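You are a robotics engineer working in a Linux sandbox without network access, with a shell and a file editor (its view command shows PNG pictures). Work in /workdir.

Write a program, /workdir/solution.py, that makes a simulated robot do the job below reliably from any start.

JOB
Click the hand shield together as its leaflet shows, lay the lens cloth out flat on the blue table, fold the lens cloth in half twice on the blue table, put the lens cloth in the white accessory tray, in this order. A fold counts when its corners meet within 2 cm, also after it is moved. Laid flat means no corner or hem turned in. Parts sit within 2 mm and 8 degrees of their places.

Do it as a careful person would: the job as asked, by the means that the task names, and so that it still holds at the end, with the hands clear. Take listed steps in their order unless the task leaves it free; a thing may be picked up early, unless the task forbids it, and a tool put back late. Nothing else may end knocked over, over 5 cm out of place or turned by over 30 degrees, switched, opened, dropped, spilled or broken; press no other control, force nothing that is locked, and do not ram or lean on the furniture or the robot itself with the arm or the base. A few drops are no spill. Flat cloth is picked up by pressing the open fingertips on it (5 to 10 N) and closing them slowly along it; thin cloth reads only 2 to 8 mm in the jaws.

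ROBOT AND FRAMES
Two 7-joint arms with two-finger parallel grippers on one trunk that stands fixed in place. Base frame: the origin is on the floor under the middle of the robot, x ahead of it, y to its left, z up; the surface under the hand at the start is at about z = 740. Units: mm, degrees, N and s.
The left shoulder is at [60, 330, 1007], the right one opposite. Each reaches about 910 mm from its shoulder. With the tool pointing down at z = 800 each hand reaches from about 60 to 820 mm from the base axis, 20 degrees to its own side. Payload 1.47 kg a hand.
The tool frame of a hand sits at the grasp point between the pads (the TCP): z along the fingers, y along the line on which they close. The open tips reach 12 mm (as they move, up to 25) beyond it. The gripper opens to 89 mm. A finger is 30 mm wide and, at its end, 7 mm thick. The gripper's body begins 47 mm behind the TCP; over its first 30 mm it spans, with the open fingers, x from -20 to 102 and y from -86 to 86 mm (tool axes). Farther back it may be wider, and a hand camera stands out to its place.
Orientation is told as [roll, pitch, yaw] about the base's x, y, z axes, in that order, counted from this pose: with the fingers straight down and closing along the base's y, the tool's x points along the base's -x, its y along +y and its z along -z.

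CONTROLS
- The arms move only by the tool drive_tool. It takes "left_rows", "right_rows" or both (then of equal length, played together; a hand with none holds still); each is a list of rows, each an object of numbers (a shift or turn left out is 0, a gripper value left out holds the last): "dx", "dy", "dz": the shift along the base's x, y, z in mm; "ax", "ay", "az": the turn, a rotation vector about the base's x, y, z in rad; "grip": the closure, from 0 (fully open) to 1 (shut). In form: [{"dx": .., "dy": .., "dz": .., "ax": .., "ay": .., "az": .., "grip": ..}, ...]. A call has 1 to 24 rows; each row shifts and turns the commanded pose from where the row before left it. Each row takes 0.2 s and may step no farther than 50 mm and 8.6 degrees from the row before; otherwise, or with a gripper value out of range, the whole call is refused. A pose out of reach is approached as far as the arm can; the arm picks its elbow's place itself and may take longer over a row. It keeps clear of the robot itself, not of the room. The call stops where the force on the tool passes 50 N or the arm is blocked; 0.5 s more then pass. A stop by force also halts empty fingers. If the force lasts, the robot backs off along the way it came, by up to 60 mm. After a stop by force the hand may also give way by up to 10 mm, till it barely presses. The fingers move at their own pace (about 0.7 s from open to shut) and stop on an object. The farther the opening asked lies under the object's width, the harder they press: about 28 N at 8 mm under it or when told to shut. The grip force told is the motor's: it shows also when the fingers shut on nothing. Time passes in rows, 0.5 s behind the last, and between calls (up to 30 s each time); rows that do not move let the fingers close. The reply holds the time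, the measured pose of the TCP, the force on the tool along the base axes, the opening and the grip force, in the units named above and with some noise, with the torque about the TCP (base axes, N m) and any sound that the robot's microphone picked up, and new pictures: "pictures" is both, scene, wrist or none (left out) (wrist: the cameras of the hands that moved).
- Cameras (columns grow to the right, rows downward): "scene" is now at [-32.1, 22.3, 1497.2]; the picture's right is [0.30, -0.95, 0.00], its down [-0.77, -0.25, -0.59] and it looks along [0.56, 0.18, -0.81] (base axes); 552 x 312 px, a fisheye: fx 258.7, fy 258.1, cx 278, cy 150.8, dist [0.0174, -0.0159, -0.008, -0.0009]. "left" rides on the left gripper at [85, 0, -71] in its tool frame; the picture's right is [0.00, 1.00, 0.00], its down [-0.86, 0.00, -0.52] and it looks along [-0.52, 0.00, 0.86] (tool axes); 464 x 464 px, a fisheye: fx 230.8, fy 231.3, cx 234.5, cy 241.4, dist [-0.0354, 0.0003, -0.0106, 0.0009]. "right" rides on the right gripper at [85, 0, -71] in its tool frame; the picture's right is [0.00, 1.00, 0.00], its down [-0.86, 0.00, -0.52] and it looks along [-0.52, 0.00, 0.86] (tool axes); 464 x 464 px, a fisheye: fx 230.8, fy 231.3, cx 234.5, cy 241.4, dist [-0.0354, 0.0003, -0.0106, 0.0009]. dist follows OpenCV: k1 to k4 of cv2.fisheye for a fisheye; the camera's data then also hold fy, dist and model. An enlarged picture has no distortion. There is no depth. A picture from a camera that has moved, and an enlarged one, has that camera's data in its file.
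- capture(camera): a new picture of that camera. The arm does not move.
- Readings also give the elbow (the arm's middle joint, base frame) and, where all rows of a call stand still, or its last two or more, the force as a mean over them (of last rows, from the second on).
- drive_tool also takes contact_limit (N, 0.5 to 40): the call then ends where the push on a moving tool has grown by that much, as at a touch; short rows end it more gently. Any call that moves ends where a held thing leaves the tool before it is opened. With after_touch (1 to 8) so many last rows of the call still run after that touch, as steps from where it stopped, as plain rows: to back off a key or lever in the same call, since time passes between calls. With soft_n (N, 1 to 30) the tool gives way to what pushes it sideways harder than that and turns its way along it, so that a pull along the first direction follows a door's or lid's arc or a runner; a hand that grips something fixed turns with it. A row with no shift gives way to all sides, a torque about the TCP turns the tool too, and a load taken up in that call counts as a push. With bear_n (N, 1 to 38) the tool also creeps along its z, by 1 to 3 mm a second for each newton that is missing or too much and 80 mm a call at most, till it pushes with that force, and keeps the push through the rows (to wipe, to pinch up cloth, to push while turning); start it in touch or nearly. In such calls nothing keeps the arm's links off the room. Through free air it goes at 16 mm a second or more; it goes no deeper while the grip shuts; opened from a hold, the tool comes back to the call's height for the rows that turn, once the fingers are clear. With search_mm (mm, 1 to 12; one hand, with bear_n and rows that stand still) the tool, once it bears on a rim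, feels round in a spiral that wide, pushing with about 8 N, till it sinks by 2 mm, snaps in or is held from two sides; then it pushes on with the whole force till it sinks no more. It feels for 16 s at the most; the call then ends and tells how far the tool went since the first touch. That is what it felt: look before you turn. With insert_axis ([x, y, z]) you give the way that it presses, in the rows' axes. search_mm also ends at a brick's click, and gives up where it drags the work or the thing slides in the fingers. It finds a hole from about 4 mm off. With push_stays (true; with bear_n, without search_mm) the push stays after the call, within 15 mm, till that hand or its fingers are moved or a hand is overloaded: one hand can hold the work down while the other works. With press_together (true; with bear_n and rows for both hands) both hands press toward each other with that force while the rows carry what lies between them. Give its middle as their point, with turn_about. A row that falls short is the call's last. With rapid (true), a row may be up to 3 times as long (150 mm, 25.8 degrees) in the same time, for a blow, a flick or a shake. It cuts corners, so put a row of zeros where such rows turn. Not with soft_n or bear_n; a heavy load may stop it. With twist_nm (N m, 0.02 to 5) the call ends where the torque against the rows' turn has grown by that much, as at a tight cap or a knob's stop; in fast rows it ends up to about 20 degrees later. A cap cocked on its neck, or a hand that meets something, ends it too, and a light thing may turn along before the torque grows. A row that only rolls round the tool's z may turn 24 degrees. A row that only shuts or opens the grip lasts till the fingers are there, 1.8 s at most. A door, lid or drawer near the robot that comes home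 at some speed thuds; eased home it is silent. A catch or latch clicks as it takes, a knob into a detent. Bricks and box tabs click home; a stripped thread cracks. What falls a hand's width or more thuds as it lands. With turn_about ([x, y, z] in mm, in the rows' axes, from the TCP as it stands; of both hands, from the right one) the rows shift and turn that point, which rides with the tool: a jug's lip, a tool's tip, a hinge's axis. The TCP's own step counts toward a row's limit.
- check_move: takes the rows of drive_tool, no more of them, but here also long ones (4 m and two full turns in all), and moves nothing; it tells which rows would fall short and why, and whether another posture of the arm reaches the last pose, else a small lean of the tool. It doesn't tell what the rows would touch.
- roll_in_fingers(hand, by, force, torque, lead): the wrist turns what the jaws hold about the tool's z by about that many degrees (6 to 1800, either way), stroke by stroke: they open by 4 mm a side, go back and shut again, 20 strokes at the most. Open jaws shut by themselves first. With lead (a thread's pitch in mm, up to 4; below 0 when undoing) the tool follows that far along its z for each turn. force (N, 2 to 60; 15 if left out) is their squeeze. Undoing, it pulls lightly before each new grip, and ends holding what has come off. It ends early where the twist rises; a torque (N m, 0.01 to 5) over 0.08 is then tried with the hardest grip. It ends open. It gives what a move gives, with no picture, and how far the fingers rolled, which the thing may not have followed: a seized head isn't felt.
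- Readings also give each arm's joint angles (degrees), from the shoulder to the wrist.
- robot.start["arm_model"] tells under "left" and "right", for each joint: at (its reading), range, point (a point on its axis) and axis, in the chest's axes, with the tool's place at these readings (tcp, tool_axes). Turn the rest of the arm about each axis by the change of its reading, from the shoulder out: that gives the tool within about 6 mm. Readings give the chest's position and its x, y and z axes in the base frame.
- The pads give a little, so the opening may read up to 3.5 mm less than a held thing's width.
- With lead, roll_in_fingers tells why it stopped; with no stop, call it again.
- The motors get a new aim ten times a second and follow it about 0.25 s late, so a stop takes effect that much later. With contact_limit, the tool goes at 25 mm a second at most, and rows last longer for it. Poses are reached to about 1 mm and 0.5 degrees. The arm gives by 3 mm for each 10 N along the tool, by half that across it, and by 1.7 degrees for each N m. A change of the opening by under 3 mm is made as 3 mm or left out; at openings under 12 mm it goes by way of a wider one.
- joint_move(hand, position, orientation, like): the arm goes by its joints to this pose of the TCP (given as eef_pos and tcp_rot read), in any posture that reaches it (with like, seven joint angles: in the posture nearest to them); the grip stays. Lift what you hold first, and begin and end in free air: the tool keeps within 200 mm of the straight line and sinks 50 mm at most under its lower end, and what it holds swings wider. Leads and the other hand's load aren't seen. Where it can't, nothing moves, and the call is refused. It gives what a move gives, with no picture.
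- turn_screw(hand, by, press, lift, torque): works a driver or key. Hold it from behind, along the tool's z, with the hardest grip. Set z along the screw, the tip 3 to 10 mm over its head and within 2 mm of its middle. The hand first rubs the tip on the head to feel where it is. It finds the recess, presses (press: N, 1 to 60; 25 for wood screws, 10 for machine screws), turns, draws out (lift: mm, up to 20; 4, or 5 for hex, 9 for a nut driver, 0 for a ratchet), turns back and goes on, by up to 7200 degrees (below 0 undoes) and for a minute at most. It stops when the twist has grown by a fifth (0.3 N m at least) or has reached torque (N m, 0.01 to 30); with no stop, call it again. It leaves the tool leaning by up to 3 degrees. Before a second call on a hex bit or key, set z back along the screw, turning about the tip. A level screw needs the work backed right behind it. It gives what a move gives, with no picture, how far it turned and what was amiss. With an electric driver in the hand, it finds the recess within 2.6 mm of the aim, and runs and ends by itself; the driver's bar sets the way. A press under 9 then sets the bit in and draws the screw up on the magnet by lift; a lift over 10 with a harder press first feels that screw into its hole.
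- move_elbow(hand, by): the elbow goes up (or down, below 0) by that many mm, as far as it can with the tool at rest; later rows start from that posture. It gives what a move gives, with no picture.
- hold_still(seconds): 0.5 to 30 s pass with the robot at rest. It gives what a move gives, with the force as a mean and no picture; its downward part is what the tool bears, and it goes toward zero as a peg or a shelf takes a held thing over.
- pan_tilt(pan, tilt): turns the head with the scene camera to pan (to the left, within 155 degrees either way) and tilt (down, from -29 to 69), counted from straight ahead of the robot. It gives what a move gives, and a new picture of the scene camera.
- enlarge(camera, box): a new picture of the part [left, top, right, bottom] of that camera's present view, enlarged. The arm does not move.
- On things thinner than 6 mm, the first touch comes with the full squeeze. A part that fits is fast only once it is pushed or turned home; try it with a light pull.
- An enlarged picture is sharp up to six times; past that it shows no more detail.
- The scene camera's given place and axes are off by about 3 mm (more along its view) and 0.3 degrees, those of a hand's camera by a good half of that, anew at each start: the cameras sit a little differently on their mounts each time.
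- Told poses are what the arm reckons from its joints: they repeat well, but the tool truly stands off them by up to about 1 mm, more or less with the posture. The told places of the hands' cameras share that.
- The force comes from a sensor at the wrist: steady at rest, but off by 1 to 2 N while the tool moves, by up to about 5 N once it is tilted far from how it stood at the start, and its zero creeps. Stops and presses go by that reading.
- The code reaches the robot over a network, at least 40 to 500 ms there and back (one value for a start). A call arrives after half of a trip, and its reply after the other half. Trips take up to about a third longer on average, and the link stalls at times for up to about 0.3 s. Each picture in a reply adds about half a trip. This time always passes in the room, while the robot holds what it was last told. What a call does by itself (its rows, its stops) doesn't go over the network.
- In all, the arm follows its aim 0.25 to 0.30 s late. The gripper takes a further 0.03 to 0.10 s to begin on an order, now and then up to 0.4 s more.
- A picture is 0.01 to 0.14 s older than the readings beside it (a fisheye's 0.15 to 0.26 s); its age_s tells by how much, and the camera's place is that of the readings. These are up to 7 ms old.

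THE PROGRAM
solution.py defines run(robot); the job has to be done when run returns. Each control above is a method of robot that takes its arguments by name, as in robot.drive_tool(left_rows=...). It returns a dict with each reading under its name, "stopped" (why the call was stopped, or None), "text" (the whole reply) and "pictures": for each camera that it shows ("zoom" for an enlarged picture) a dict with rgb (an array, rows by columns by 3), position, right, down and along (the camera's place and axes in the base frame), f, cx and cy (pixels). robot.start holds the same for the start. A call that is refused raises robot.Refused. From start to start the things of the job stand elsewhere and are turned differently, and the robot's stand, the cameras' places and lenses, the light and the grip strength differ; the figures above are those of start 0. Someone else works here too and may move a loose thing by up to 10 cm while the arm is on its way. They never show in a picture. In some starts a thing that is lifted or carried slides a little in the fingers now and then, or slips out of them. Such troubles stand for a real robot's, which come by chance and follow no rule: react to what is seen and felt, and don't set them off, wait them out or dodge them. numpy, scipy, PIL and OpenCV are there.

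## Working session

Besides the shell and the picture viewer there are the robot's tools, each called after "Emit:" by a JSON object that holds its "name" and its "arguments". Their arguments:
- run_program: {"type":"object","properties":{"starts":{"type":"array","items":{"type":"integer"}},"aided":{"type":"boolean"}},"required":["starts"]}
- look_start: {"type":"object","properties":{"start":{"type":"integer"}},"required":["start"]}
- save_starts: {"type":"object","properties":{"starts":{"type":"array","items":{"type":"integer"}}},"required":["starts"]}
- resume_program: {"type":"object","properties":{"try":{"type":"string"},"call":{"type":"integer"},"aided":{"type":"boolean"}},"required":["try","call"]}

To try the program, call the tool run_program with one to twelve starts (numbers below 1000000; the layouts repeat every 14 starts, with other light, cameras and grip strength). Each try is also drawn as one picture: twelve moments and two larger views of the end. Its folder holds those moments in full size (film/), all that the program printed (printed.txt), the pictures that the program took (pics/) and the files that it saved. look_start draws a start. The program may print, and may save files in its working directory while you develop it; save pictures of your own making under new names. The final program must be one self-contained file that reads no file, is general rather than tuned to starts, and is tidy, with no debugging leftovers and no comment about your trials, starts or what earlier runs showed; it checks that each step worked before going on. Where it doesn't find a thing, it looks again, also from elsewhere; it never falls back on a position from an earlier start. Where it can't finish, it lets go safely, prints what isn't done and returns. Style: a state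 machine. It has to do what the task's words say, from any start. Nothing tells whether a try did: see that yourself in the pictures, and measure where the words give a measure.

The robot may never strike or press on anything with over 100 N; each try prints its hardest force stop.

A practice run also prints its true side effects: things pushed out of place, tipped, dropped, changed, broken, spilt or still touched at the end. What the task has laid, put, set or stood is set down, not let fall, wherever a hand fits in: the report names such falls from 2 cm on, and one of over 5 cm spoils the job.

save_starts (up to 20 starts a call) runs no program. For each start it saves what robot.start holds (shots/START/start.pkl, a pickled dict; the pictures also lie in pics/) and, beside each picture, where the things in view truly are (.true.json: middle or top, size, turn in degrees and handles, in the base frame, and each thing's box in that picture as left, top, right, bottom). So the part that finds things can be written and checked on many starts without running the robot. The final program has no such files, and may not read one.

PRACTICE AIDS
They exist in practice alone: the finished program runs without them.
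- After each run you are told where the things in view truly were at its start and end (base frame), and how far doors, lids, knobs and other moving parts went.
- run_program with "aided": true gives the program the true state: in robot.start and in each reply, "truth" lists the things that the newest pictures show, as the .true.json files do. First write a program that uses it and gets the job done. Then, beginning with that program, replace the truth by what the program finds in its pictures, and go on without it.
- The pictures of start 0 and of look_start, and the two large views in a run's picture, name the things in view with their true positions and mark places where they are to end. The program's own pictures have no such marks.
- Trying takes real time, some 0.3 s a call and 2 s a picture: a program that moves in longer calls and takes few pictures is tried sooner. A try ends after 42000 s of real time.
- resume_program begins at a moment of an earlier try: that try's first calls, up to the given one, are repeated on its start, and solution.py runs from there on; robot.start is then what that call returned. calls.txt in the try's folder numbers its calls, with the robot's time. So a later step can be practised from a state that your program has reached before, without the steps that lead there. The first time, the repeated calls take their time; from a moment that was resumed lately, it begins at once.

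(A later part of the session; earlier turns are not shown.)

```bash
cd /workdir/dev; cat vis.py; cat top_asm.py
```

```text
# ---------------------------------------------------------------- finding rigid things

def shades(rgb):
    return np.moveaxis(cv2.GaussianBlur(rgb.astype(np.float32), (0, 0), 0.6), 2, 0)


def cyan(rgb):
    r, g, b = shades(rgb)
    return (g + b) / 2 - r


def green(rgb):
    r, g, b = shades(rgb)
    return np.minimum(g - r, 1.5 * (g - b))


def amber(rgb):
    """Yellow, also where it is overexposed to white."""
    r, g, b = shades(rgb)
    return np.maximum(np.minimum(r, g) - b, 2.5 * (np.minimum(r, g) - 195))


def not_red(rgb):
    r, g, _ = shades(rgb)
    return np.minimum(g - r, 0)


def dull(rgb):
    r, g, _ = shades(rgb)
    return g - 1.5 * r


def black(rgb):
    return -shades(rgb).max(0)


def red(rgb):
    r, g, b = shades(rgb)
    return r > 1.4 * np.maximum(g, b) + 5


def colours(pic, points):
    """Red, green and blue where the picture shows these points."""
    pixels = project(pic, points)
    return [ndimage.map_coordinates(shade, pixels.T[::-1], order=1) for shade in shades(pic["rgb"])]


def biggest(mask):
    labels, count = ndimage.label(mask)
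    return labels == 1 + np.bincount(labels.ravel())[1:].argmax() if count else mask


def hull(mask):
    """The mask with its dents and holes filled."""
    points = cv2.findNonZero(mask.astype(np.uint8))
    return mask if points is None else cv2.fillConvexPoly(mask.astype(np.uint8), cv2.convexHull(points), 1) > 0


def oblong(plan, mask):
    """The corners of the smallest oblong round a mask of the plan."""
    return plan.place(cv2.boxPoints(cv2.minAreaRect(cv2.findNonZero(mask.astype(np.uint8)))))


def block(x, y, z, bevel=0.0):
    """The corners of a box with these spans, its edges cut back by bevel."""
    corners = np.array([[a, b, c] for a in x for b in y for c in z], float)
    inward = np.sign(corners.mean(0) - corners) * bevel
    return np.concatenate([corners + inward * (1 - keep) for keep in np.eye(3)]) if bevel else corners


def slab(long, wide, low, high):
    return block((-long / 2, long / 2), (-wide / 2, wide / 2), (low, high))


def edge(a, b, outward, spacing=1.5):
    """Samples along a straight edge, as rows of point, direction and outward vector."""
    a, b = np.array(a, float), np.array(b, float)
    count = max(1, int(length(b - a) / spacing))
    return np.array([[a + (k + 0.5) / count * (b - a), unit(b - a), outward] for k in range(count)], float)


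def edge_marks(pic, image, edges, pose, reach):
    """Where the image falls most steeply across each edge sample: pixels, normals and the fall."""
    here = project(pic, pose(edges[:, 0]))
    along, outward = (project(pic, pose(edges[:, 0] + 0.1 * edges[:, k])) - here for k in (1, 2))
    normal = along[:, ::-1] * [-1, 1] / np.maximum(np.linalg.norm(along, axis=1), 1e-9)[:, None]
    normal *= np.sign((normal * outward).sum(1))[:, None]
    steps = np.arange(-reach - 2, reach + 2.01, 0.25)
    spots = here[:, None] + steps[:, None] * normal[:, None]
    profile = ndimage.map_coordinates(image, [spots[..., 1], spots[..., 0]], order=1, mode="nearest")
    fall = -4 * ndimage.gaussian_filter1d(profile, 2.5, order=1, mode="nearest")[:, 8:-8]
    return here + steps[8:-8][fall.argmax(1), None] * normal, normal, fall.max(1)


def align(views, edges_of, pose, free, reaches, least=3.0):
    """Move a model's edges onto those in the (picture, image) views: the pose, and the share that fits."""
    def moved(values):
        by = np.zeros(6)
        by[list(free)] = values
        return pose.nudged(by)

    def misses(values):
        trial = moved(values)
        return strong * np.concatenate([((project(pic, trial(edges[:, 0])) - pixels) * normal).sum(1)
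                                        for pic, edges, pixels, normal, _ in marks])

    for reach in reaches:
        marks = []
        for pic, image in views:
            edges = edges_of(pic, pose)
            marks.append((pic, edges, *edge_marks(pic, image, edges, pose, reach)))
        strong = np.concatenate([mark[4] > least for mark in marks])
        found = optimize.least_squares(lambda values: np.r_[misses(values), 0.02 * values], np.zeros(len(free)),
                                       loss="cauchy", f_scale=reach / 5, max_nfev=20)
        pose = moved(found.x)
    return pose, float(np.mean(strong & (np.abs(found.fun[:len(strong)]) < reaches[-1] / 2)))


class Model:
    """A rigid thing made of convex blocks, with the shade that sets it off from its surroundings."""

    def __init__(self, name, shade, blocks, gap=0.0):
        self.name, self.shade, self.blocks, self.gap = name, shade, blocks, gap
        self.size = np.concatenate(blocks).max(0) * [2, 2, 1]

    def edges(self, pic, pose):
        """Samples of the outline that this camera sees."""
        eye = pose.inverse()(pic["position"])
        view = frame(-eye, np.cross(eye, [0.3, 1, 0.1]))
        def flatten(points):
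            local = (points - eye) @ view
            return (100 * local[..., :2] / local[..., 2:]).astype(np.float32)
        outlines = [corners[cv2.convexHull(flatten(corners), returnPoints=False).ravel()] for corners in self.blocks]
        samples = []
        for outline in outlines:
            others = [flatten(other) for other in outlines if other is not outline]
            for a, b in zip(outline, np.roll(outline, 1, 0)):
                outward = unit(np.cross(a - eye, b - eye))
                samples += [s for s in edge(a, b, outward * np.sign(outward @ (a - outline.mean(0))))
                            if abs(s[0, 0]) >= self.gap / 2
                            and all(cv2.pointPolygonTest(other, flatten(s[0]).tolist(), True) < -0.3 for other in others)]
        return np.array(samples)

    def fit(self, pic, pose, free=(0, 1, 5), reaches=(8, 4, 2, 1.5), front=np.inf):
        """The pose and the share of the outline that fits; with front, of so many mm at the +x end alone."""
        def edges_of(view, trial):
            edges = self.edges(view, trial)
            return edges[edges[:, 0, 0] > self.size[0] / 2 - front]
        scale = pic["f"] / length(pic["position"] - pose.origin)
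        return align([(pic, self.shade(pic["rgb"]))], edges_of, pose, free, [max(2, r * scale) for r in reaches])

    def stances(self, guess):
        """The ways in which it may rest at a guessed place, each with the freedoms that this leaves."""
        yield guess, (0, 1, 5)

    def locate(self, pic, *guesses):
        """The best fit near the guesses. A tilted, raised or sunken pose is taken only where it fits clearly better."""
        fits = []
        resting = [(*self.fit(pic, stance, free, (11, 7, 3, 1.5)), free) for guess in guesses for stance, free in self.stances(guess)]
        for pose, share, free in sorted(resting, key=lambda fit: -fit[1])[:2]:
            best = share
            for nearer in (0, 16, -14):
                if best > 0.85:
                    break
                start = Pose(pose.origin + nearer * unit(pic["position"] - pose.origin), pose.axes)
                loose, loose_share = self.fit(pic, self.fit(pic, start, free, (9, 4))[0], range(6), (4, 3, 2, 1.5))
                if loose_share > best + 0.08:
                    best, found = loose_share, Pose(loose.origin - 2 * unit(pic["position"] - loose.origin), loose.axes)
            if best > share and max((pose.inverse() @ found).tilt, abs(found.origin[2] - pose.origin[2])) > (3 if best > 0.9 else 6):
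                pose = found
            fits.append((best - 0.08 * (best > share), pose, best))
        return max(fits, key=lambda fit: fit[0])[1:]

    def guesses(self, plan, allowed, count=3):
        """The level poses at which the plan shows this thing's oblong best."""
        image = self.shade(plan.rgb)
        middle = (np.array(image.shape[::-1]) - 1) / 2
        best, best_yaw = np.zeros(image.shape), np.zeros(image.shape)
        for yaw in range(0, 180, 6):
            spin = cv2.getRotationMatrix2D(tuple(middle), -yaw, 1)
            turned = cv2.warpAffine(image, spin, image.shape[::-1], borderMode=cv2.BORDER_REPLICATE)
            sides = []
            for axis in (0, 1):
                half, span = round(self.size[axis] / 2 / plan.step), round(0.9 * self.size[1 - axis] / plan.step)
                slope = np.clip(ndimage.gaussian_filter1d(turned, 0.8, axis, order=1), -15, 15)
                sides += [np.roll(ndimage.uniform_filter1d(ndimage.maximum_filter1d(s * slope, 4, axis), span, 1 - axis), s * half, axis)
                          for s in (-1, 1)]
            score = cv2.warpAffine(np.mean(sides, 0) + np.min(sides, 0), spin, image.shape[::-1], flags=cv2.WARP_INVERSE_MAP)
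            best_yaw[score > best] = yaw
            best = np.maximum(best, score)
        best = ndimage.gaussian_filter(best, 1.0) * (allowed & plan.seen)
        poses = []
        for _ in range(count):
            cell = np.unravel_index(best.argmax(), best.shape)
            if best[cell] < 4:
                break
            poses.append(level([plan.x[cell], plan.y[cell]], plan.z - self.size[2], best_yaw[cell]))
            best[np.hypot(plan.x - plan.x[cell], plan.y - plan.y[cell]) < 35] = 0
        return poses


class GripModel(Model):
    """The grip has a foot at one end, and may have fallen on its side."""

    def stances(self, guess):
        for yaw in (guess.yaw, guess.yaw + 180):
            upright = level(guess.origin, guess.origin[2], yaw)
            yield upright, (0, 1, 5)
            for roll in (90, -90):
                for middle in (12, 30):
                    yield upright.nudged([0, 0, 14, roll, 0, 0]).nudged([0, 0, -middle, 0, 0, 0]), (0, 2, 4)


def calibrate(arm):
    """Find where the hand's camera truly sits from how it sees the open fingers."""
    half = arm.opening / 2
    edges = np.concatenate([e for s in (-1, 1) for e in (
        edge([15, s * (half + 7.29), -2], [15, s * (half + 7.29), 9], [0, s, 0], 0.6),
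        edge([14, s * (half + 3.5), 12.55], [14, s * (half + 6), 12.55], UP, 0.2),
        edge([-11, s * half, 11.98], [11, s * half, 11.98], UP, 1),
        edge([-15.06, s * half, -12], [-15.06, s * half, 7], [-1, 0, 0], 1))])
    arm.lens, views = arm.rig.capture(arm.name), []
    for box in ([95, 270, 175, 350], [294, 270, 374, 350]):
        pic = mounted(arm.rig.enlarge(arm.name, box), Pose(np.zeros(3)))
        views.append((pic, -60 * np.log(shades(pic["rgb"]).max(0) + 20)))
    fingers, share = align(views, lambda pic, pose: edges, Pose(np.zeros(3)), (0, 1, 2), (40, 12, 4, 2), 1.5)
    if share > 0.2 and length(fingers.origin) < 9:
        arm.eye = CAMERA_IN_TOOL - fingers.origin + [0.35, 0.1, -2.2]


CLEAR = Model("clear cover glass", cyan, [slab(108.4, 51.4, 0, 3)])
FILTER = Model("dark green filter glass", green, [slab(108, 51, 2.5, 3)])
RETAINER = Model("yellow retainer", amber, [slab(108.3, 51.3, 0, 12)])
GRIP = GripModel("black grip", black, [block((-55, 55), (-14, 14), (20, 42), 4.5), block((15, 55), (-14.2, 14.2), (0, 20)),
                                       block((-32, -20), (-6, 6), (0, 20))])
HOLDER = Model("window holder", not_red, [slab(115.2, 58.2, 18.2, 18.5)], gap=40)
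SHELL = Model("red shell", lambda rgb: -not_red(rgb), [slab(259, 204, 28.5, 29)])
SOCKET = Model("grip socket", dull, [slab(47.2, 35.2, 0, 9.5)])


State = Enum("State", "PREPARE SURVEY FIND_PART STAND_GRIP_UP PICK_PART LINE_UP SEAT_PART CHECK_PART CLEAR_HANDS DONE GIVE_UP")


class Job:
    def __init__(self, robot):
        self.rig, self.shield, self.troubles, self.tries = Rig(robot), None, 0, 0

    def run(self):
        state = State.PREPARE
        while state not in (State.DONE, State.GIVE_UP):
            try:
                log('==', state.name)
                state = getattr(self, state.name.lower())()
            except (Trouble, self.rig.robot.Refused) as trouble:
                print(state.name, trouble); log('!!', trouble)
                state = self.recover(state)
        print(state.name, self.rig.last['t'])

    def prepare(self):
        for arm in self.rig.arms:
            calibrate(arm); log('lens', arm.name, np.round(arm.eye - CAMERA_IN_TOOL, 2))
        self.shield = Shield(self.rig)
        self.shield.helper.park()
        return State.SURVEY

    def survey(self):
        if self.troubles >= 9:
            return State.GIVE_UP
        self.shield.survey()
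        self.shield.check()
        return self.next_part()

    def next_part(self):
        return State.FIND_PART if self.shield.todo else State.DONE

    def find_part(self):
        self.shield.find()
        return State.STAND_GRIP_UP if self.shield.part.model is GRIP and self.shield.found.tilt > 45 else State.PICK_PART

    def stand_grip_up(self):
        self.shield.stand_up()
        return State.SURVEY

    def pick_part(self):
        self.tries = 0
        return State.SEAT_PART if self.shield.pick() else State.LINE_UP

    def line_up(self):
        tries, self.tries = self.tries, 3
        if not self.shield.size_up():
            raise Trouble("the part has slid in the fingers")
        self.shield.line_up()
        self.tries = tries + 1
        self.shield.enter()
        return State.SEAT_PART

    def seat_part(self):
        self.shield.seat()
        return State.CHECK_PART

    def check_part(self):
        if not self.shield.check():
            raise Trouble("the part does not sit in its place")
        return self.next_part()

    def clear_hands(self):
        shield = self.shield
        for arm in (shield.arm, shield.helper):
            if arm.loaded and not self.rig.snapped and not (arm is shield.arm and shield.helper.loaded):
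                shield.put_back(arm)
            elif arm.position[2] < 1000:
                shield.let_go(arm)
            if arm is shield.helper or shield.helper.loaded:
                arm.park()
        return State.SURVEY

    def recover(self, state):
        self.troubles += 1
        if self.troubles > 14:
            return State.GIVE_UP
        again = state in (State.LINE_UP, State.SEAT_PART) and self.shield.holding and not self.rig.snapped
        return State.LINE_UP if again and self.tries < 3 else State.CLEAR_HANDS


def run(robot):
    Job(robot).run()
```

```bash
cd /workdir/dev; cat asm.py
```

```text
# ---------------------------------------------------------------- the hand shield

FLIP = np.diag([1.0, -1.0, -1.0])
BOARD = TABLE + 10
SHELL_FLOOR = BOARD + 3
CLEARANCE = BOARD + 48
HOVER = 5.0


class Part:
    """A part of the shield: the height at which it waits, how it lies in the fingers and where it goes."""

    def __init__(self, model, mount, rest, seat, depth, ahead=0.0, play=(1.9, 3.0), snaps=False):
        self.model, self.mount, self.rest, self.play, self.snaps = model, mount, rest, play, snaps
        self.width = model.size[1] - 0.3
        self.seat = Pose([-ahead, 0, seat])
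        self.hold = Pose([-ahead, 0, depth], FLIP)
        self.rim = mount.size[2] + 0.2 - seat


PARTS = (Part(CLEAR, HOLDER, BOARD + 8, 5.5, 20.5),
         Part(FILTER, HOLDER, BOARD + 8, 8.5, 20.5),
         Part(CLEAR, HOLDER, BOARD + 8, 11.5, 20.5),
         Part(RETAINER, HOLDER, BOARD, 15, 27.8, play=(2.8, 4.0), snaps=True),
         Part(GRIP, SOCKET, BOARD, 0, 47, ahead=35, play=(8.0, 8.0), snaps=True))


def raised(pose, by):
    return Pose(pose.origin + by * UP, pose.axes)


def is_green(pic, pose):
    r, g, b = np.median(colours(pic, square(pose.origin, 12, pose.origin[2])), axis=1)
    return g > 1.25 * max(r, b)


def handy(arm, hands, bias=0.0):
    """Of several poses of the tool, the one for which the wrist turns least."""
    return min(hands, key=lambda hand: abs(wrap(hand.yaw - bearing(hand.origin - arm.model.shoulder) - bias)))


class Shield:
    """Finding the shield's parts and putting them in."""

    def __init__(self, rig):
        self.rig, self.todo = rig, list(PARTS)
        self.middle = self.spot_shell()
        self.arm, self.helper = (rig.left, rig.right) if self.middle[1] > 110 else (rig.right, rig.left)
        self.mounts, self.overview, self.emptied, self.surveys = {}, None, [], 0
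        self.found = self.held = None
        self.homes, self.tare, self.fast = {}, 0.0, False

    @property
    def part(self):
        return self.todo[0]

    @property
    def place(self):
        """Where the present part belongs."""
        return self.mounts[self.part.mount] @ self.part.seat

    @property
    def rest(self):
        """The height at which the present part waits, as this arm reckons heights."""
        return self.part.rest + self.mounts[HOLDER].origin[2] - SHELL_FLOOR

    @property
    def holding(self):
        return self.held is not None and self.arm.holds(self.part.width)

    def spot_shell(self):
        """The middle of the red shell, as the head sees it."""
        for pan in (None, 15, -15, 40):
            if pan is not None:
                for arm in self.rig.arms:
                    arm.park()
                self.rig.robot.pan_tilt(pan=pan, tilt=54)
            plan = Plan(self.rig.capture("scene"), (600, 100), (300, 550), BOARD + 15, 4.0)
            shell = biggest(ndimage.binary_opening(red(plan.rgb) & plan.seen, iterations=2))
            if shell.sum() * plan.step ** 2 > 38000:
                return np.array([plan.x[shell].mean(), plan.y[shell].mean()])
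        raise Trouble("the shield's shell is not in sight")

    def survey(self):
        """Look over the board from high up, each time from another place, and find the holder and the socket."""
        offset = ((-50, -85), (-90, -20), (-60, -170), (-130, -90))[self.surveys % 4]
        self.surveys += 1
        axes = tool(180, 8, 0)
        self.arm.travel(at(self.middle + offset, TABLE + 370) - axes @ CAMERA_IN_TOOL, axes, 70)
        self.overview, self.emptied = self.arm.look(), []
        plan = Plan(self.overview, self.middle, 280, SHELL_FLOOR + SHELL.size[2], 2.0)
        shell = biggest(ndimage.binary_opening(red(plan.rgb), iterations=2))
        if shell.sum() * plan.step ** 2 < 25000:
            self.middle = self.spot_shell()
            raise Trouble("the shield's shell is not where it was")
        corners = oblong(plan, shell)
        self.middle = corners.mean(0)
        yaw = bearing(max(np.diff(corners[:3], axis=0), key=length))
        floor = self.mounts[HOLDER].origin[2] if self.mounts else SHELL_FLOOR
        options = []
        for ahead in (yaw, yaw + 180):
            pose, _ = SHELL.fit(self.overview, level(self.middle, floor, ahead), reaches=(12, 6, 4, 3), front=245)
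            options.append({HOLDER: pose.nudged([46, 0, 0, 0, 0, -90 * self.arm.side]), SOCKET: pose.nudged([-54, 0, 0, 0, 0, 0])})
        self.mounts = max(options, key=lambda mounts: sum(model.fit(self.overview, pose, (0, 1), (6, 4, 3))[1]
                                                          for model, pose in mounts.items()))

    def look_down(self, target, yaw):
        """A picture from 160 mm straight over a point, with the camera toward a bearing."""
        axes = tool(yaw + 180)
        self.arm.travel(target + 160 * UP - axes @ CAMERA_IN_TOOL, axes)
        return self.arm.look()

    def move_mounts(self, model, pose):
        change = pose @ self.mounts[model].inverse()
        self.mounts = {key: change @ mount for key, mount in self.mounts.items()}

    def measure(self, model):
        """Measure the holder or the socket from above, if enough of its rim shows: the picture and that share."""
        guess = self.mounts[model]
        pic = self.look_down(guess(model.size * UP), guess.yaw)
        pose, rim = model.fit(pic, guess, (0, 1, 5) if self.part.snaps else (0, 1, 2, 5))
        if rim > 0.8 and abs(pose.origin[2] - SHELL_FLOOR) < 6:
            self.move_mounts(model, pose)
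        return pic, rim

    def candidates(self):
        """Where the overview may show the present part. The first glass may lie on the holder, and then comes first."""
        part, model = self.part, self.part.model
        plan = Plan(self.overview, self.middle + [-40, -70], 340, self.rest + model.size[2], 2.0)
        allowed = plan.x > self.middle[0] - 330
        for place in self.emptied:
            allowed &= np.hypot(plan.x - place[0], plan.y - place[1]) > 25
        ranked = []
        for guess in model.guesses(plan, allowed, 4):
            pose, share = model.locate(self.overview, guess)
            mistaken = part in PARTS[:3] and is_green(self.overview, pose) != (model is FILTER)
            if share > 0.6 and (not mistaken or length(pose.origin - self.place.origin) < 45):
                middle = on_plane(self.overview, project(self.overview, pose(model.size * UP / 2)), self.rest + model.size[2] / 2)
                distance = length(middle - self.place.origin) * {PARTS[0]: 1, PARTS[2]: -1}.get(part, 0)
                ranked.append((distance / 1500 - share, Pose(pose.origin + middle - pose(model.size * UP / 2), pose.axes)))
        return [pose for _, pose in sorted(ranked, key=lambda item: item[0])]

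    def find(self):
        """Look at the candidates from nearby, and measure the one that is the part."""
        part, model = self.part, self.part.model
        if part.mount is SOCKET:
            self.measure(SOCKET)
        for pose in self.candidates():
            centre = pose(model.size * UP / 2)
            hand = self.grasp(level(centre, self.rest, pose.yaw) if model is not GRIP else pose)
            if max(arm.model.ease(hand) for arm in self.rig.arms) < 0:
                continue
            guesses = [level(centre, self.rest, pose.yaw)]
            if model is not GRIP and length(centre - self.place.origin) < 70:
                rim = self.place.origin[2] + part.rim
                guesses.append(level(on_plane(self.overview, project(self.overview, centre), rim + model.size[2] / 2), rim, pose.yaw))
            pic = self.look_down(centre + ([-60, 0, 10] if model is GRIP else 0), hand.yaw)
            self.found, share = model.locate(pic, *guesses)
            if share > 0.65 and self.is_part(pic, self.found):
                return
        raise Trouble(f"the {model.name} is not in sight")

    def is_part(self, pic, pose):
        """Tell by colour what the outline leaves open: a clear glass has a blue border, and the grip is grey all over."""
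        model = self.part.model
        if model is GRIP:
            shade = np.median(colours(pic, pose([[x, 0, 30] for x in range(-45, 46, 10)])), axis=1)
            return shade.max() < min(1.25 * shade.min() + 4, 150)
        if model is CLEAR:
            edges = model.edges(pic, pose)
            r, g, b = colours(pic, pose(edges[:, 0] - 1.5 * edges[:, 2]))
            return np.percentile((b - np.maximum(r, 0.8 * g)) / (b + 20), 35) > 0.05
        return model is not FILTER or is_green(pic, pose)

    def grasp(self, pose):
        """The tool's pose for taking the part where it lies."""
        turns = (0,) if self.part.model is GRIP and pose.tilt < 45 else (0, 180)
        hands = [pose.nudged([0, 0, 0, 0, 0, yaw]) @ self.part.hold.inverse() for yaw in turns]
        return handy(self.arm, hands, -35 * self.arm.side)

    def take(self, arm, hand, width):
        """Go down over a thing with the tool at this pose and shut the fingers on it."""
        along = hand.axes[:, 2]
        over = hand.origin - 45 * along
        arm.travel(at(over, max(over[2], CLEARANCE + 25)), hand.axes, width + 21)
        self.tare = arm.force[2]
        if arm.feel(hand.origin):
            if length(arm.position - hand.origin) > 9:
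                raise Trouble("the fingers came down on something")
            arm.move(arm.aim - 3.5 * along)
        elif not self.part.snaps:
            arm.drive(STILL)
            arm.home_in(hand)
        arm.drive(STILL[:1] + arm.rows(opening=width - (12 if self.part.snaps else 5)))
        if not arm.holds(width):
            raise Trouble(f"the {self.part.model.name} is not in the fingers")

    def pick(self):
        """Take the part; tells whether it is already over its seat."""
        hand = self.grasp(self.found)
        offset = length(self.found.origin - self.place.origin)
        if offset > 60 or self.arm not in self.homes:
            self.homes[self.arm] = hand
        self.take(self.arm, hand, self.part.width)
        self.held = self.part.hold
        self.emptied.append(self.found.origin)
        return self.part.snaps and offset < 4

    def carry(self, arm, hand):
        """Lift what is held over the shell's walls and bring it above a pose of the tool."""
        height = CLEARANCE + max(self.part.hold.origin[2], 23)
        ways = self.mounts[SOCKET].inverse()([arm.aim, hand.origin])
        if self.part.model is GRIP and ways[:, 0].max() < 10 and np.abs(ways[:, 1]).max() < 60:
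            height -= 22  # it passes through the shell's open end
        arm.move(at(arm.aim, max(height, arm.aim[2])), speed=160)
        arm.travel(at(hand.origin, height), hand.axes)

    def put_back(self, arm):
        """Set down what an arm holds where that came from."""
        hand = self.homes[arm]
        self.carry(arm, hand)
        arm.move(hand.origin + 20 * UP)
        arm.feel(hand.origin - 14 * UP, 2.5)
        self.let_go(arm)

    def let_go(self, arm):
        self.held = None
        arm.drive(arm.rows(opening=arm.opening + 12) + arm.rows(arm.aim - 65 * arm.aim_axes[:, 2]))

    def stand_up(self):
        """The helper lifts the fallen grip by one end and hands it over, to be set down on its foot."""
        arm, helper, lying = self.arm, self.helper, self.found
        side_up = np.sign(lying.axes[2, 1])
        ends = [Pose([x, 13 * side_up, 21], frame(np.array([0, -side_up, 0]), UP * np.sign(x) * side_up)) for x in (-26, 35)]
        lying = Pose(lying([0, 0, 21]), turn(UP, lying.yaw) @ turn([1, 0, 0], 90 * side_up)).nudged([0, 0, -21, 0, 0, 0])
        hand = handy(helper, [lying @ end for end in ends])
        giving = lying.inverse() @ hand
        taking = Pose([-35, 0, 47], FLIP if giving.origin[0] < 0 else DOWN).inverse()
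        meetings = [level([430, 40 * arm.side], TABLE + 200, yaw + 90 * (1 + arm.side * side_up))
                    .nudged([0, 0, 0, 45 * side_up, 0, 0]) for yaw in (-25, 25)]
        meeting = max(meetings, key=lambda grip: min(helper.model.ease(grip @ giving), arm.model.ease(grip @ taking)))
        front = self.mounts[SOCKET].nudged([-116, 0, BOARD - SHELL_FLOOR, 0, 0, 0])
        self.homes = {helper: hand, arm: handy(arm, [front.nudged([0, 0, 0, 0, 0, yaw]) @ taking for yaw in (90, -90)])}
        arm.park()
        self.take(helper, hand, GRIP.size[2] + 2.5)
        helper.move(helper.aim + 90 * UP)
        giving = meeting @ giving
        helper.travel(giving.origin, giving.axes)
        self.take(arm, meeting @ taking, self.part.width)
        helper.drive(helper.rows(opening=72) + helper.rows(helper.aim - 90 * giving.axes[:, 2]))
        helper.park()
        self.put_back(arm)

    def size_up(self):
        """Bring the part over the shell's floor and see how it lies in the fingers; tells whether that will do."""
        arm, part = self.arm, self.part
        self.carry(arm, Pose(self.mounts[SOCKET]([-part.seat.origin[0], 0, 0]), (self.place @ part.hold.inverse()).axes))
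        guess = arm.pose @ part.hold
        pic = arm.look(guess(block((15 if part.model is GRIP else -65, 68), (-36, 36), (-5, 15))))
        if part.model is GRIP:
            pose, share = GRIP.fit(pic, guess, (0, 1, 2), (10, 6, 3, 1.5, 1), front=8)
        else:
            pose, share = part.model.fit(pic, guess, (0, 1, 2, 4), (8, 4, 2, 1.5, 1))
        if share < 0.35:
            return False
        self.held = arm.pose.inverse() @ pose
        slide = part.hold.inverse() @ self.held
        return abs(slide.origin[0]) < part.play[0] and abs(slide.origin[2]) < part.play[1] and slide.tilt < 3

    def line_up(self):
        """Hold the part just over the rim and compare its front end with the mount's in one picture."""
        arm, part = self.arm, self.part
        hover = raised(self.place @ self.held.inverse(), part.rim + HOVER)
        arm.drive(arm.rows(at(hover.origin, arm.aim[2]), hover.axes) + STILL[:1] + arm.rows(hover.origin + 10 * UP))
        if arm.feel(hover.origin):
            raise Trouble(f"the {part.model.name} touched before the rim")
        arm.drive(STILL)
        mount, size = self.mounts[part.mount], part.mount.size
        pic = arm.look(mount(block((size[0] / 2 - 30, size[0] / 2 + 12), (-size[1] / 2 - 9, size[1] / 2 + 9), (0, size[2]))))
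        mount, share = part.mount.fit(pic, mount, (0, 1), (4, 2, 1, 0.7), front=10)
        if share < 0.5:
            raise Trouble(f"the {part.mount.name} is not where it was")
        self.move_mounts(part.mount, mount)
        pose, share = part.model.fit(pic, arm.pose @ self.held, (0,), (1.6, 1, 0.7), front=1)
        if share > 0.5:
            self.held = arm.pose.inverse() @ pose
        if not part.snaps:  # the fingers have as little play in the holder's gaps as the glass has: share it
            self.held = self.held.nudged([-(part.hold.inverse() @ self.held).origin[0] / 2, 0, 0, 0, 0, 0])

    def enter(self):
        """Dip the near side or corner below the rim, slide it against the wall, which centres the light shell, and level."""
        arm, part, place = self.arm, self.part, self.place
        inside = part.mount.size[:2] - 7
        low = np.sign((arm.model.shoulder - place.origin) @ place.axes)[:2] * [part.snaps, 1]
        corner = Pose(at(low * inside / 2, 0) - at(part.seat.origin, 0))
        slope = np.degrees(5 * low / inside)

        def rows(aside, tilt, speed, height=-3.5):
            moved = place.nudged([aside * low[0], aside * low[1], part.rim + height, 0, 0, 0])
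            hand = moved @ corner.nudged([0, 0, 0, -tilt * slope[1], tilt * slope[0], 0]) @ corner.inverse() @ self.held.inverse()
            return arm.rows(hand.origin, hand.axes, speed=speed) + STILL[:1]

        free = arm.force, arm.torque
        arm.drive(rows(-1.5, 1, 20, HOVER) + rows(-1.5, 1, 20) + STILL[:1])
        self.ease_in(*free)
        arm.drive(rows(1.5, 1, 8) + rows(1.2, 0, 6) + STILL[:1])
        self.ease_in(*free)

    def ease_in(self, free_force, free_torque):
        """While an end of the part or a finger bears on the rim, slide lightly away from there and push on."""
        arm, axes = self.arm, self.place.axes
        slides = [1.0, 1.0, 1.4, 1.4, 1.8, 1.8]
        while arm.force[2] - free_force[2] > 2 and self.part.model is not RETAINER:
            if not slides:
                raise Trouble(f"the {self.part.model.name} does not go in")
            force = arm.force - free_force
            torque = arm.torque - free_torque + np.cross(self.held.origin[2] * UP, force)
            slide, relief = slides.pop() * np.sign(torque @ axes[:, 1]), 0.6 * (force[2] - 1) * UP
            arm.drive(arm.rows(arm.aim + relief) + STILL[:1] + arm.rows(arm.aim + slide * axes[:, 0], speed=4) + STILL[:1]
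                      + arm.rows(arm.aim - relief, speed=20) + STILL)
            self.held = self.held.nudged([-slide, 0, 0, 0, 0, 0])

    def seat(self):
        """Lower the part to its seat, and press it home if it is one that snaps in."""
        arm, part = self.arm, self.part
        depth = (self.place @ self.held.inverse()).origin[2]
        for limit in (3.0, 9.0):
            arm.feel(arm.aim - (arm.position[2] - depth + 3) * UP, limit)
            if arm.position[2] < depth + 4.5:
                break
        else:
            raise Trouble(f"the {part.model.name} jams")
        self.fast = part.snaps and self.press()
        if part.snaps and not self.fast:
            raise Trouble(f"the {part.model.name} does not snap in")
        self.let_go(arm)

    def press(self):
        """Push harder step by step until it snaps; failing that sound, try whether a light pull lifts the shell."""
        arm = self.arm
        start, top = arm.position, arm.position[2]
        push = 0.35 * unit(at(arm.model.shoulder - start, 0)) - UP  # the arm gives outward under load
        for force in (20, 29, 35, 40, 43):
            step = 0.62 * (force - arm.force[2]) * push + 0.15 * at(arm.force, 0)
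            arm.drive(arm.rows(arm.aim + step, speed=30) + STILL)
            if self.rig.snapped or arm.position[2] < top - 5:
                break
        start = at(start, arm.position[2])
        arm.drive(arm.rows(start, speed=40) + STILL[:1])
        if self.rig.snapped:
            return True
        arm.drive(arm.rows(start + 6 * UP, speed=20) + 2 * STILL)
        hangs = arm.force[2] < self.tare - 1.7
        arm.feel(start, 2.5)
        return hangs

    def sits(self):
        """Whether the present part is in its place: a glass leaves the rim free, the others have snapped in."""
        model = self.part.model
        pic, rim = self.measure(HOLDER)
        if not self.part.snaps:
            return rim > 0.88 and self.is_part(pic, self.place)
        if not (self.fast or self.rig.snapped):
            return False
        if model is GRIP:
            pic = self.look_down(self.place([0, 55, 30]), self.place.yaw)
        pose, share = model.fit(pic, self.place, reaches=(7, 4, 1.8))
        error = self.place.inverse() @ pose
        if share < 0.35 or length(error.origin) > 8 or abs(error.yaw) > 5:
            return self.rig.snapped
        self.move_mounts(self.part.mount, pose @ self.part.seat.inverse())
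        return True

    def check(self):
        """Tick the present part off if it sits."""
        done = self.sits()
        if done:
            self.todo.pop(0)
            self.homes, self.fast, self.rig.snapped = {}, False, False
        return done
```

```bash
cd /workdir/dev; cat shape.py fake.py clear.py t20.py v11.py v19.py; ls ../runs | tail -70 | tr '\n' ' '
```

```text
TABLE = 740.0
TIP = 25.0
CLOTH = 293.0
PINCH = 32.0
OPT = {}

def yellow(rgb):
    c = cv2.GaussianBlur(rgb, (3, 3), 0).astype(float)
    r, g, b = c[..., 0], c[..., 1], c[..., 2]
    return (g - b > 0.16 * g + 4) & (g > 0.7 * r) & (r > 0.95 * g) & ((g - b > 0.36 * g) | (r > 245))

def largest(mask):
    labels, count = ndimage.label(mask)
    return labels == 1 + np.argmax(ndimage.sum(mask, labels, range(1, count + 1))) if count else mask

class Shape:
    """The cloth's outline in a plan."""
    def __init__(self, plan, zone=True):
        self.plan = plan
        c = cv2.GaussianBlur(plan.rgb, (3, 3), 0).astype(float)
        sure = largest(ndimage.binary_opening(yellow(plan.rgb) & plan.seen & zone, iterations=2))
        pale = (c[..., 0] - c[..., 2] > 4) & (c[..., 1] > 0.7 * c[..., 0]) & plan.seen & zone
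        self.mask = ndimage.binary_fill_holes(ndimage.binary_dilation(sure, iterations=int(6 / plan.step), mask=pale | sure))
        self.area = self.mask.sum() * plan.step ** 2
        if self.area < 200: raise Trouble("no cloth in view")
        self.outline = plan.place(max(cv2.findContours(self.mask.astype(np.uint8), cv2.RETR_EXTERNAL, cv2.CHAIN_APPROX_NONE)[0], key=len)[:, 0])
        self.middle = np.array([plan.x[self.mask].mean(), plan.y[self.mask].mean()])

    def extreme(self, way, near=None, radius=1e9):
        o = self.outline
        if near is not None:
            d = np.linalg.norm(o - near, axis=1)
            o = o[d <= max(radius, d.min() + 10)]
        return o[np.argmax(o @ way)]

    def inward(self, tip, radius=45):
        m = self.mask & (np.hypot(self.plan.x - tip[0], self.plan.y - tip[1]) < radius)
        return unit([self.plan.x[m].mean() - tip[0], self.plan.y[m].mean() - tip[1]])

    def angle(self, tip, radius=45):
        m = self.mask & (np.hypot(self.plan.x - tip[0], self.plan.y - tip[1]) < radius)
        return 360 * m.sum() * self.plan.step ** 2 / (math.pi * radius ** 2)

    def foothold(self, target, opening, yaw, side=1, cover=0.92, allowed=True):
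        """The place nearest to the target at which the low edges of both fingertips stand on the cloth."""
        plan = self.plan
        n = int((opening / 2 + 16) / plan.step); i, j = np.mgrid[-n:n + 1, -n:n + 1] * plan.step
        a, c = heading(yaw - 180) * side, heading(yaw + 90)
        u, v = i * a[0] + j * a[1], i * c[0] + j * c[1]
        ok = self.mask & allowed
        for s in (-1, 1):
            k = ((u >= -2) & (u <= 6) & (s * v >= opening / 2 - 2) & (s * v <= opening / 2 + 7)).astype(np.float32)
            ok &= cv2.filter2D(self.mask.astype(np.float32), -1, k / k.sum(), borderType=cv2.BORDER_CONSTANT) >= cover
        d = np.where(ok, np.hypot(plan.x - target[0], plan.y - target[1]), 1e9)
        q = np.unravel_index(np.argmin(d), d.shape)
        return np.array([plan.x[q], plan.y[q]]) if ok.any() else None

    def corners(self):
        """Near right, near left, far left, far right."""
        slant = wrap(cv2.minAreaRect(self.outline.astype(np.float32))[2], 90)
        return [self.extreme(heading(slant + a)) for a in (-135, 135, 45, -45)]

    def bow(self, a, b):
        """How far the outline strays from the line between two of its points."""
        i, j = sorted(np.argmin(np.linalg.norm(self.outline - p, axis=1)) for p in (a, b))
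        part = min(self.outline[i:j + 1], np.r_[self.outline[j:], self.outline[:i + 1]], key=len)
        way = unit(b - a)
        return float(np.abs((part - a) @ [way[1], -way[0]]).max())
import sys, pickle; sys.path.insert(0,'/workdir'); sys.path.insert(0,'/workdir/dev')
import numpy as np, solution as S, clear
from core import *
S.log = lambda *a: None; S.peek = lambda *a, **k: None; S.ct = S.peek; S.Arm.look = S.peek; S.Rig.note = S._note
class Fake:
    """Kinematic stand-in: reports reach, joint margins and clearance between the arms."""
    class Refused(Exception): pass
    def __init__(self, k, grip=4.2):
        self.start = pickle.load(open(f'/workdir/shots/{k}/start.pkl', 'rb')); self.s = dict(self.start); self.grip = grip
        self.m = {h: Kinematics(self.start['arm_model'][h], np.array(self.start['chest position']), self.start['chest axes']) for h in ('left', 'right')}
        self.J = {h: np.radians(self.start[h + '_joint angles']) for h in self.m}; self.pose = {h: self.m[h].forward(self.J[h])[:2] for h in self.m}; self.t = 0; self.quiet = False
    def reply(self):
        for h in self.m:
            self.s[h + '_eef_pos'] = list(self.pose[h][0]); self.s[h + '_tcp_rot'] = angles_of(self.pose[h][1]); self.s[h + '_joint angles'] = list(np.degrees(self.J[h]))
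        return dict(self.s, stopped=None, text='')
    def joint_move(self, hand, position, orientation, like=None):
        R = Rotation.from_euler('xyz', orientation, degrees=True).as_matrix() @ DOWN
        self.pose[hand] = np.array(position), R; self.J[hand] = self.m[hand].posture(*self.pose[hand]); self.t += 3
        print('  joint_move', hand, np.round(position)); return self.reply()
    def drive_tool(self, left_rows=None, right_rows=None, **o):
        rows = {h: r for h, r in (('left', left_rows), ('right', right_rows)) if r}; worst = {h: 999 for h in rows}; g = (999,); low = {h: 999 for h in rows}
        for i in range(len(next(iter(rows.values())))):
            self.t += .2
            for h, r in rows.items():
                r = r[i]; d = np.array([r.get(k, 0) for k in ('dx', 'dy', 'dz', 'ax', 'ay', 'az')], float)
                assert length(d[:3]) <= 50 and length(d[3:]) <= .1501, d
                P, R = self.pose[h]; self.pose[h] = P + d[:3], Rotation.from_rotvec(d[3:]).as_matrix() @ R
                if 'grip' in r: self.s[h + '_grasp_force'] = 28; self.s[h + '_grip_width'] = max(self.grip, 88.8 * (1 - r['grip']))
                seed = self.J[h].copy(); seed[2] *= .7; j = self.m[h].solve(*self.pose[h], seed)
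                if j is None: worst[h] = -999
                else: self.J[h] = j; worst[h] = min(worst[h], self.m[h].margin(j))
            g = min(g, clear.gap(self.m['left'], self.J['left'], self.m['right'], self.J['right']) + (str(np.round(self.pose['right'][0] - self.o).astype(int)),))
        if 'bear_n' in o:
            for h in rows:
                P, R = self.pose[h]; self.pose[h] = P - UP * (P[2] + 25 * R[2, 2] - 13 * abs(R[2, 0]) - 740), R
        self.t += .7
        if not self.quiet and 'bear_n' not in o: print('  t%.0f' % self.t, ' '.join('%s %s lean %d margin %d J%s' % (h[0], np.round(self.pose[h][0] + 25 * self.pose[h][1][:, 2] - self.o).astype(int), np.degrees(np.arccos(min(1, -self.pose[h][1][2, 2]))), worst[h], np.degrees(self.J[h])[[2, 4, 5, 6]].astype(int)) for h in rows), 'gap', g)
        return self.reply()
ZONES = {0: (320, 322.5), 1: (370, 172.5), 7: (370, 122.5)}
def make(k):
    f = Fake(k); f.o = np.r_[ZONES[k], 740]; rig = S.Rig(f); rig.note(f.reply()); rig.left.sync(); rig.right.sync()
    return f, rig, S.Cloth(rig, S.Zone(ZONES[k]))
import sys, pickle, re, glob
sys.path.insert(0,'/workdir/dev')
from core import *
def spheres(model, joints):
    p, r, pts, ax = model.forward(np.array(joints))
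    out = []
    def cap(a, b, rad, name):
        for s in np.linspace(0, 1, max(2, int(length(b - a) / 25) + 1)): out.append((*(a + s * (b - a)), rad, name))
    cap(pts[1], pts[2], 58, 0); cap(pts[2], pts[3], 60, 1)
    cap(pts[3] - 40 * ax[3], pts[3] + 40 * ax[3], 55, 1)
    u = ax[4] * np.sign((pts[4] - pts[3]) @ ax[4]); k = pts[4] - 342.5 * u
    cap(pts[3], k + 60 * u, 55, 2); cap(k + 60 * u, pts[4], 48, 2)
    cap(pts[4] - 30 * ax[5], pts[4] + 30 * ax[5], 48, 3)
    z = r[:, 2]
    cap(pts[6] - 110 * z, pts[6] + 60 * z, 45, 4)
    for x in (0, 40, 82):
        for y in ((-66, -33, 0, 33, 66) if x == 0 else (-15, 15)):
            out.append((*(p + r @ [x, y, -67]), 20, 5)); out.append((*(p + r @ [x, y, -90]), 20, 5))
    cap(p - 40 * z, p + 10 * z, 16, 6)
    return np.array(out)
def gap(ml, jl, mr, jr):
    a, b = spheres(ml, jl), spheres(mr, jr)
    d = np.linalg.norm(a[:, None, :3] - b[None, :, :3], axis=2) - a[:, None, 3] - b[None, :, 3]
    i, j = np.unravel_index(np.argmin(d), d.shape)
    return round(d[i, j]), int(a[i, 4]), int(b[j, 4])
class Rb: pass
def rig_for(k, cls=Rig):
    r = Rb(); r.start = pickle.load(open(f'/workdir/shots/{k}/start.pkl', 'rb')); return cls(r)
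if __name__ == '__main__':
    for d in sys.argv[1:]:
        k = int(d.split('start')[1]); rig = rig_for(k % 14); J = {'l': rig.left.joints, 'r': rig.right.joints}; lo = []
        for line in open(f'/workdir/runs/{d}/log.txt'):
            m = re.findall(r' ([lr]) \[.*?J\[([-0-9,]*)\]', line)
            for h, j in m: J[h] = np.radians([int(v) for v in j.split(',')])
            if m:
                g = gap(rig.left.model, J['l'], rig.right.model, J['r'])
                flag = 'BLOCK' if 'blocked' in line else 'FORCE' if 'passed its limit' in line else 'SHORT' if 'reach' in line or 'robot itself' in line else ''
                if g[0] < 25 or flag: lo.append((line.split()[0], g, flag))
        print(d, lo[:8])
from fake import *
class Sh:
    def __init__(s, c): s.c = np.array(c, float)
    def rectangle(s): return s.c
    def hem(s, p, w): return p - 2 * w
S.see = lambda *a: Sh([])
for k in map(int, sys.argv[1:]):
    f, rig, C = make(k); z = C.zone; print('==== layout', k)
    rig.right.park(); C.clear_right(); S.look_over(rig.left, z(170, 195), 350)
    C.shape = Sh([z(15, 40), z(15, 333), z(308, 333), z(308, 40)]); C.fold_once(); C.clear_right(); S.look_over(rig.left, z(170, 195), 350)
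    print('-- fold 2'); C.shape = Sh([z(16, 12), z(-4, 160), z(286, 200), z(306, 52)]); C.fold_again(); C.clear_right(); S.look_over(rig.left, z(170, 195), 350)
    print('-- tray'); T = S.Tray(rig, z); T.pose = level(z(265, 400), 740, -20); T.slide_to(T.aside)
    print('-- carry'); C.shape = Sh([z(48, 42), z(48, 190), z(196, 190), z(196, 42)]); C.draw_into(T.aside); T.slide_to(level(z(265, 460), 740, 20))
import sys, glob, pickle, json; sys.path.insert(0, '/workdir')
import solution as S; S.log = lambda *a: None
from solution import *
from PIL import Image
np.set_printoptions(suppress=True, precision=2, linewidth=200)
def load(path):
    p = json.load(open(path.replace('.png', '.json')))
    for k in ('position', 'right', 'down', 'along', 'dist'):
        if k in p: p[k] = np.array(p[k])
    p['rgb'] = np.array(Image.open(path).convert('RGB')); return p
def tile(ims, cols, out='/workdir/pics/m.png'):
    h = max(i.shape[0] for i in ims); w = max(i.shape[1] for i in ims)
    W = np.zeros((h * ((len(ims) + cols - 1) // cols), w * min(cols, len(ims)), 3), np.uint8)
    for k, i in enumerate(ims): W[k // cols * h:k // cols * h + i.shape[0], k % cols * w:k % cols * w + i.shape[1]] = i
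    Image.fromarray(W).save(out)
def eye_of(run, left):
    z = sorted(glob.glob(run + '/pics/*_zoom.png'))[:4]; z = z[:2] if left else z[2:]
    class A: opening = 88.8; name = ''; eye = None
    class R:
        capture = lambda c: None
        enlarge = lambda c, b: load(z.pop(0))
    A.rig = R; calibrate(A); return A.eye
def draw(im, pic, model, pose, front=1e9, colour=(0, 255, 0)):
    e = model.edges(pic, pose); e = e[e[:, 0, 0] > model.size[0] / 2 - front]
    for q in project(pic, pose(e[:, 0])): cv2.circle(im, tuple(np.round(q).astype(int).tolist()), 1, colour, -1)
    return im
def tr(T, name, near=None): return min((t for t in T if name in t['name']), key=lambda t: 0 if near is None else length(near - t['centre']))
if __name__ == '__main__':
  ims = []
  for run in sorted(glob.glob('/workdir/runs/025_start*')):
    eye = eye_of(run, int(run[-2:]) % 14 in (0, 2, 3, 6, 9, 10)); print(run, eye - CAMERA_IN_TOOL)
    for f in sorted(glob.glob(run + '/p_*.pkl')):
        pic, P, R, w, T = pickle.load(open(f, 'rb')); pic['position'] = P + R @ eye; hand = Pose(P, R); tag = f.split('/')[-1][2:-4]
        if tag[:3] in ('002', '003'):
            m, t = (HOLDER, np.array(tr(T, 'hand sh')['centre']) + [46, 0, -13]) if tag[:3] == '002' else (CLEAR, np.array(tr(T, 'cover', pic['position'])['centre']) - UP)
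            p, s = m.fit(pic, level(t, t[2], 90)); print('  ', tag, p.origin - t, round(p.yaw, 2), round(s, 2))
        if 'size_up' in tag or 'line_up' in tag:
            t = tr(T, 'glass', P); m = CLEAR if 'cover' in t['name'] else FILTER; g = hand @ PARTS[0].hold
            p, s = m.fit(pic, g, (0, 1, 2, 4), (8, 4, 2, 1.5, 1)); d = g.inverse() @ p
            print('  ', tag, m.name[:5], 'fit', d.origin, np.degrees(rotvec(d.axes))[1].round(1), round(s, 2), 'true', g.inverse()(t['centre']) - 1.5 * UP)
            if 'line_up' in tag:
                c = np.array(tr(T, 'hand sh')['centre']); h, s = HOLDER.fit(pic, level(c[:2] + [46, 0], 753, g.yaw), (0, 1), (4, 2, 1, .7), front=10); print('      holder', h.origin - c - [46, 0, -13], s)
                ims.append(draw(draw(pic['rgb'].copy(), pic, m, p), pic, HOLDER, h, 10, (255, 255, 0)))
  tile(ims, 4)
import sys; sys.path[:0]=['/workdir','/workdir/dev']
import pickle, numpy as np, cv2, solution as S
from v11 import tile
ims=[]
for f in sys.argv[1:]:
    pic,pos,axes,op,T=pickle.load(open(f,'rb'))
    im=pic['rgb'][120:344].copy(); b=im[...,2].astype(float); hp=b-cv2.GaussianBlur(b,(0,0),8)
    ims+=[im, np.repeat(np.clip(128+6*hp,0,255).astype(np.uint8)[...,None],3,2)]
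tile(ims,4)
021_start2 022_start2 023_start2 024_start16 024_start17 024_start18 024_start19 024_start21 024_start23 024_start25 024_start27 025_start42 025_start43 025_start44 025_start45 025_start46 025_start49 025_start52 025_start53 026_start42 026_start46 026_start49 026_start52 027_start42 027_start44 027_start46 027_start49 027_start52 027_start53 028_start42 028_start44 028_start46 028_start49 028_start52 028_start53 029_start42 029_start44 029_start46 029_start49 029_start52 029_start53 030_start56 030_start58 030_start60 030_start61 030_start63 030_start64 030_start66 030_start67 031_start46 031_start56 031_start59 031_start60 031_start63 031_start67 031_start68 031_start70 032_start46 032_start56 032_start60 032_start67 032_start68 032_start71 032_start76 032_start81 033_start2 034_start2 035_start2 036_start2 037_start2 
```

```bash
cd /workdir; ls runs | grep 013; ls runs/013_start2 | head -60 | tr '\n' ' '; echo; cat dev/sh2.py dev/ov.py dev/off.py; ls pics | tr '\n' ' '
```

```text
013_start0
013_start1
013_start10
013_start11
013_start2
013_start3
013_start4
013_start5
013_start6
013_start7
013_start8
013_start9
calls.txt film film.png lift20.pkl lift21.pkl lift22.pkl log.txt over_01_heap.pkl over_02_tail.pkl over_03_tail.pkl over_04_tail.pkl over_05_Ar.pkl over_06_spread2.pkl over_07_tail.pkl over_08_tail.pkl over_09_tail.pkl over_10_Ar.pkl over_11_spread1.pkl over_12_Dl.pkl over_13_spread2.pkl over_14_layr.pkl over_15_layl.pkl over_16_hung.pkl over_17_slid.pkl over_18_flat.pkl over_19_fold1.pkl over_20_E.pkl pics printed.txt solution.py 

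def _rectangle(self):
    slant = wrap(cv2.minAreaRect(self.outline.astype(np.float32))[2], 90)
    for _ in range(3):
        axes = np.array([heading(slant), heading(slant + 90)])
        local = (self.outline - self.middle) @ axes.T
        ends, turns, weights = np.zeros((2, 2)), [], []
        for k in range(2):
            for j, sign in enumerate((-1, 1)):
                along, across = local[:, 1 - k], local[:, k]
                part = (np.abs(along) < 0.7 * np.abs(along).max()) & (sign * across > 0.5 * (sign * across).max())
                ends[k, j] = np.median(across[part])
                turns.append(np.polyfit(along[part], across[part], 1)[0] * (2 * k - 1)); weights.append(part.sum() ** 2)
        slant += math.degrees(np.average(turns, weights=weights))
    return [self.middle + np.array([ends[0, i], ends[1, j]]) @ axes for i, j in ((0, 0), (0, 1), (1, 1), (1, 0))]
Shape.rectangle = _rectangle
def _gap(self, p):
    return max(0.0, -cv2.pointPolygonTest(self.outline.astype(np.float32), (float(p[0]), float(p[1])), True))
Shape.gap = _gap
def report(shape, tag):
    c = shape.rectangle()
    log(tag, 'area %.3f' % (shape.area / CLOTH ** 2), np.round(c).astype(int).tolist(), 'size', round(length(c[3] - c[0])), round(length(c[1] - c[0])), 'corner gaps', [round(shape.gap(p)) for p in c],
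        'side gaps', [round(max(shape.gap(c[i] + s * (c[i - 1] - c[i])) for s in np.linspace(.15, .85, 12))) for i in range(4)])
    return c
import sys; sys.path.insert(0,'/workdir/dev')
from off import *
import re
# ov.py pattern cols size dirs...
pat,cols,size=sys.argv[1],int(sys.argv[2]),int(sys.argv[3]); ims=[]
for d in sys.argv[4:]:
    for f in sorted(glob.glob(f'/workdir/runs/{d}/over_*.pkl')):
        tag=f.split('over_')[1][:-4]
        if not re.search(pat,tag): continue
        pic,t,xy,half=pickle.load(open(f,'rb'))[:4]
        P=Plan(pic,xy,half+10,742,2*(half+10)/size); im=P.rgb[:size,:size].copy()
        if t:
            for k,c in enumerate(t['own_corners']):
                q=P.cell(on_plane(pic,project(pic,np.array(c,float)),742)); cv2.circle(im,tuple(int(v) for v in q),3,(255,0,0),1)
        cv2.putText(im,d.split('start')[1]+':'+tag+(' %.2f'%t['lies_open'] if t else ''),(2,12),0,.42,(255,255,255))
        ims.append(im)
tile(ims,cols)
import json, glob, sys, pickle
from PIL import Image
from core import *
def load(path):
    p = json.load(open(path.replace('.png', '.json')))
    for k in ('position', 'right', 'down', 'along', 'dist'):
        if k in p: p[k] = np.array(p[k])
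    p['rgb'] = np.array(Image.open(path).convert('RGB'))
    return p
def grid(plan, every=10, ref=(0, 0)):
    im = plan.rgb.copy()
    for x in np.arange(math.ceil((plan.x.min() - ref[0]) / every) * every, plan.x.max() - ref[0], every):
        r = int(round((x + ref[0] - plan.origin[0]) / plan.step)); im[r, ::4] = (0, 255, 0); cv2.putText(im, str(int(x)), (0, r), 0, .35, (255, 255, 255))
    for y in np.arange(math.ceil((plan.y.min() - ref[1]) / every) * every, plan.y.max() - ref[1], every):
        c = int(round((y + ref[1] - plan.origin[1]) / plan.step)); im[::4, c] = (0, 255, 0); cv2.putText(im, str(int(y)), (c, 10), 0, .35, (255, 255, 255))
    return im
def tile(ims, cols, out='/workdir/pics/m.png'):
    ims = [np.dstack([i] * 3) if i.ndim == 2 else i for i in ims]
    h = max(i.shape[0] for i in ims); w = max(i.shape[1] for i in ims)
    W = np.zeros((h * ((len(ims) + cols - 1) // cols), w * min(cols, len(ims)), 3), np.uint8)
    for k, i in enumerate(ims): W[k // cols * h:k // cols * h + i.shape[0], k % cols * w:k % cols * w + i.shape[1]] = i
    Image.fromarray(W).save(out)
all_scene.png m.png m1.png m2.png 
```

```bash
cd /workdir/dev; python3 ov.py 'heap|spread|hung|flat|slid|dragged|short' 10 190 013_start0 013_start1 013_start2 013_start3 013_start4 013_start5 013_start6 013_start7 013_start8 013_start9 013_start10 013_start11; python3 -c "
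from PIL import Image; print(Image.open('/workdir/pics/m.png').size)"
```

```text
(1900, 2660)
```

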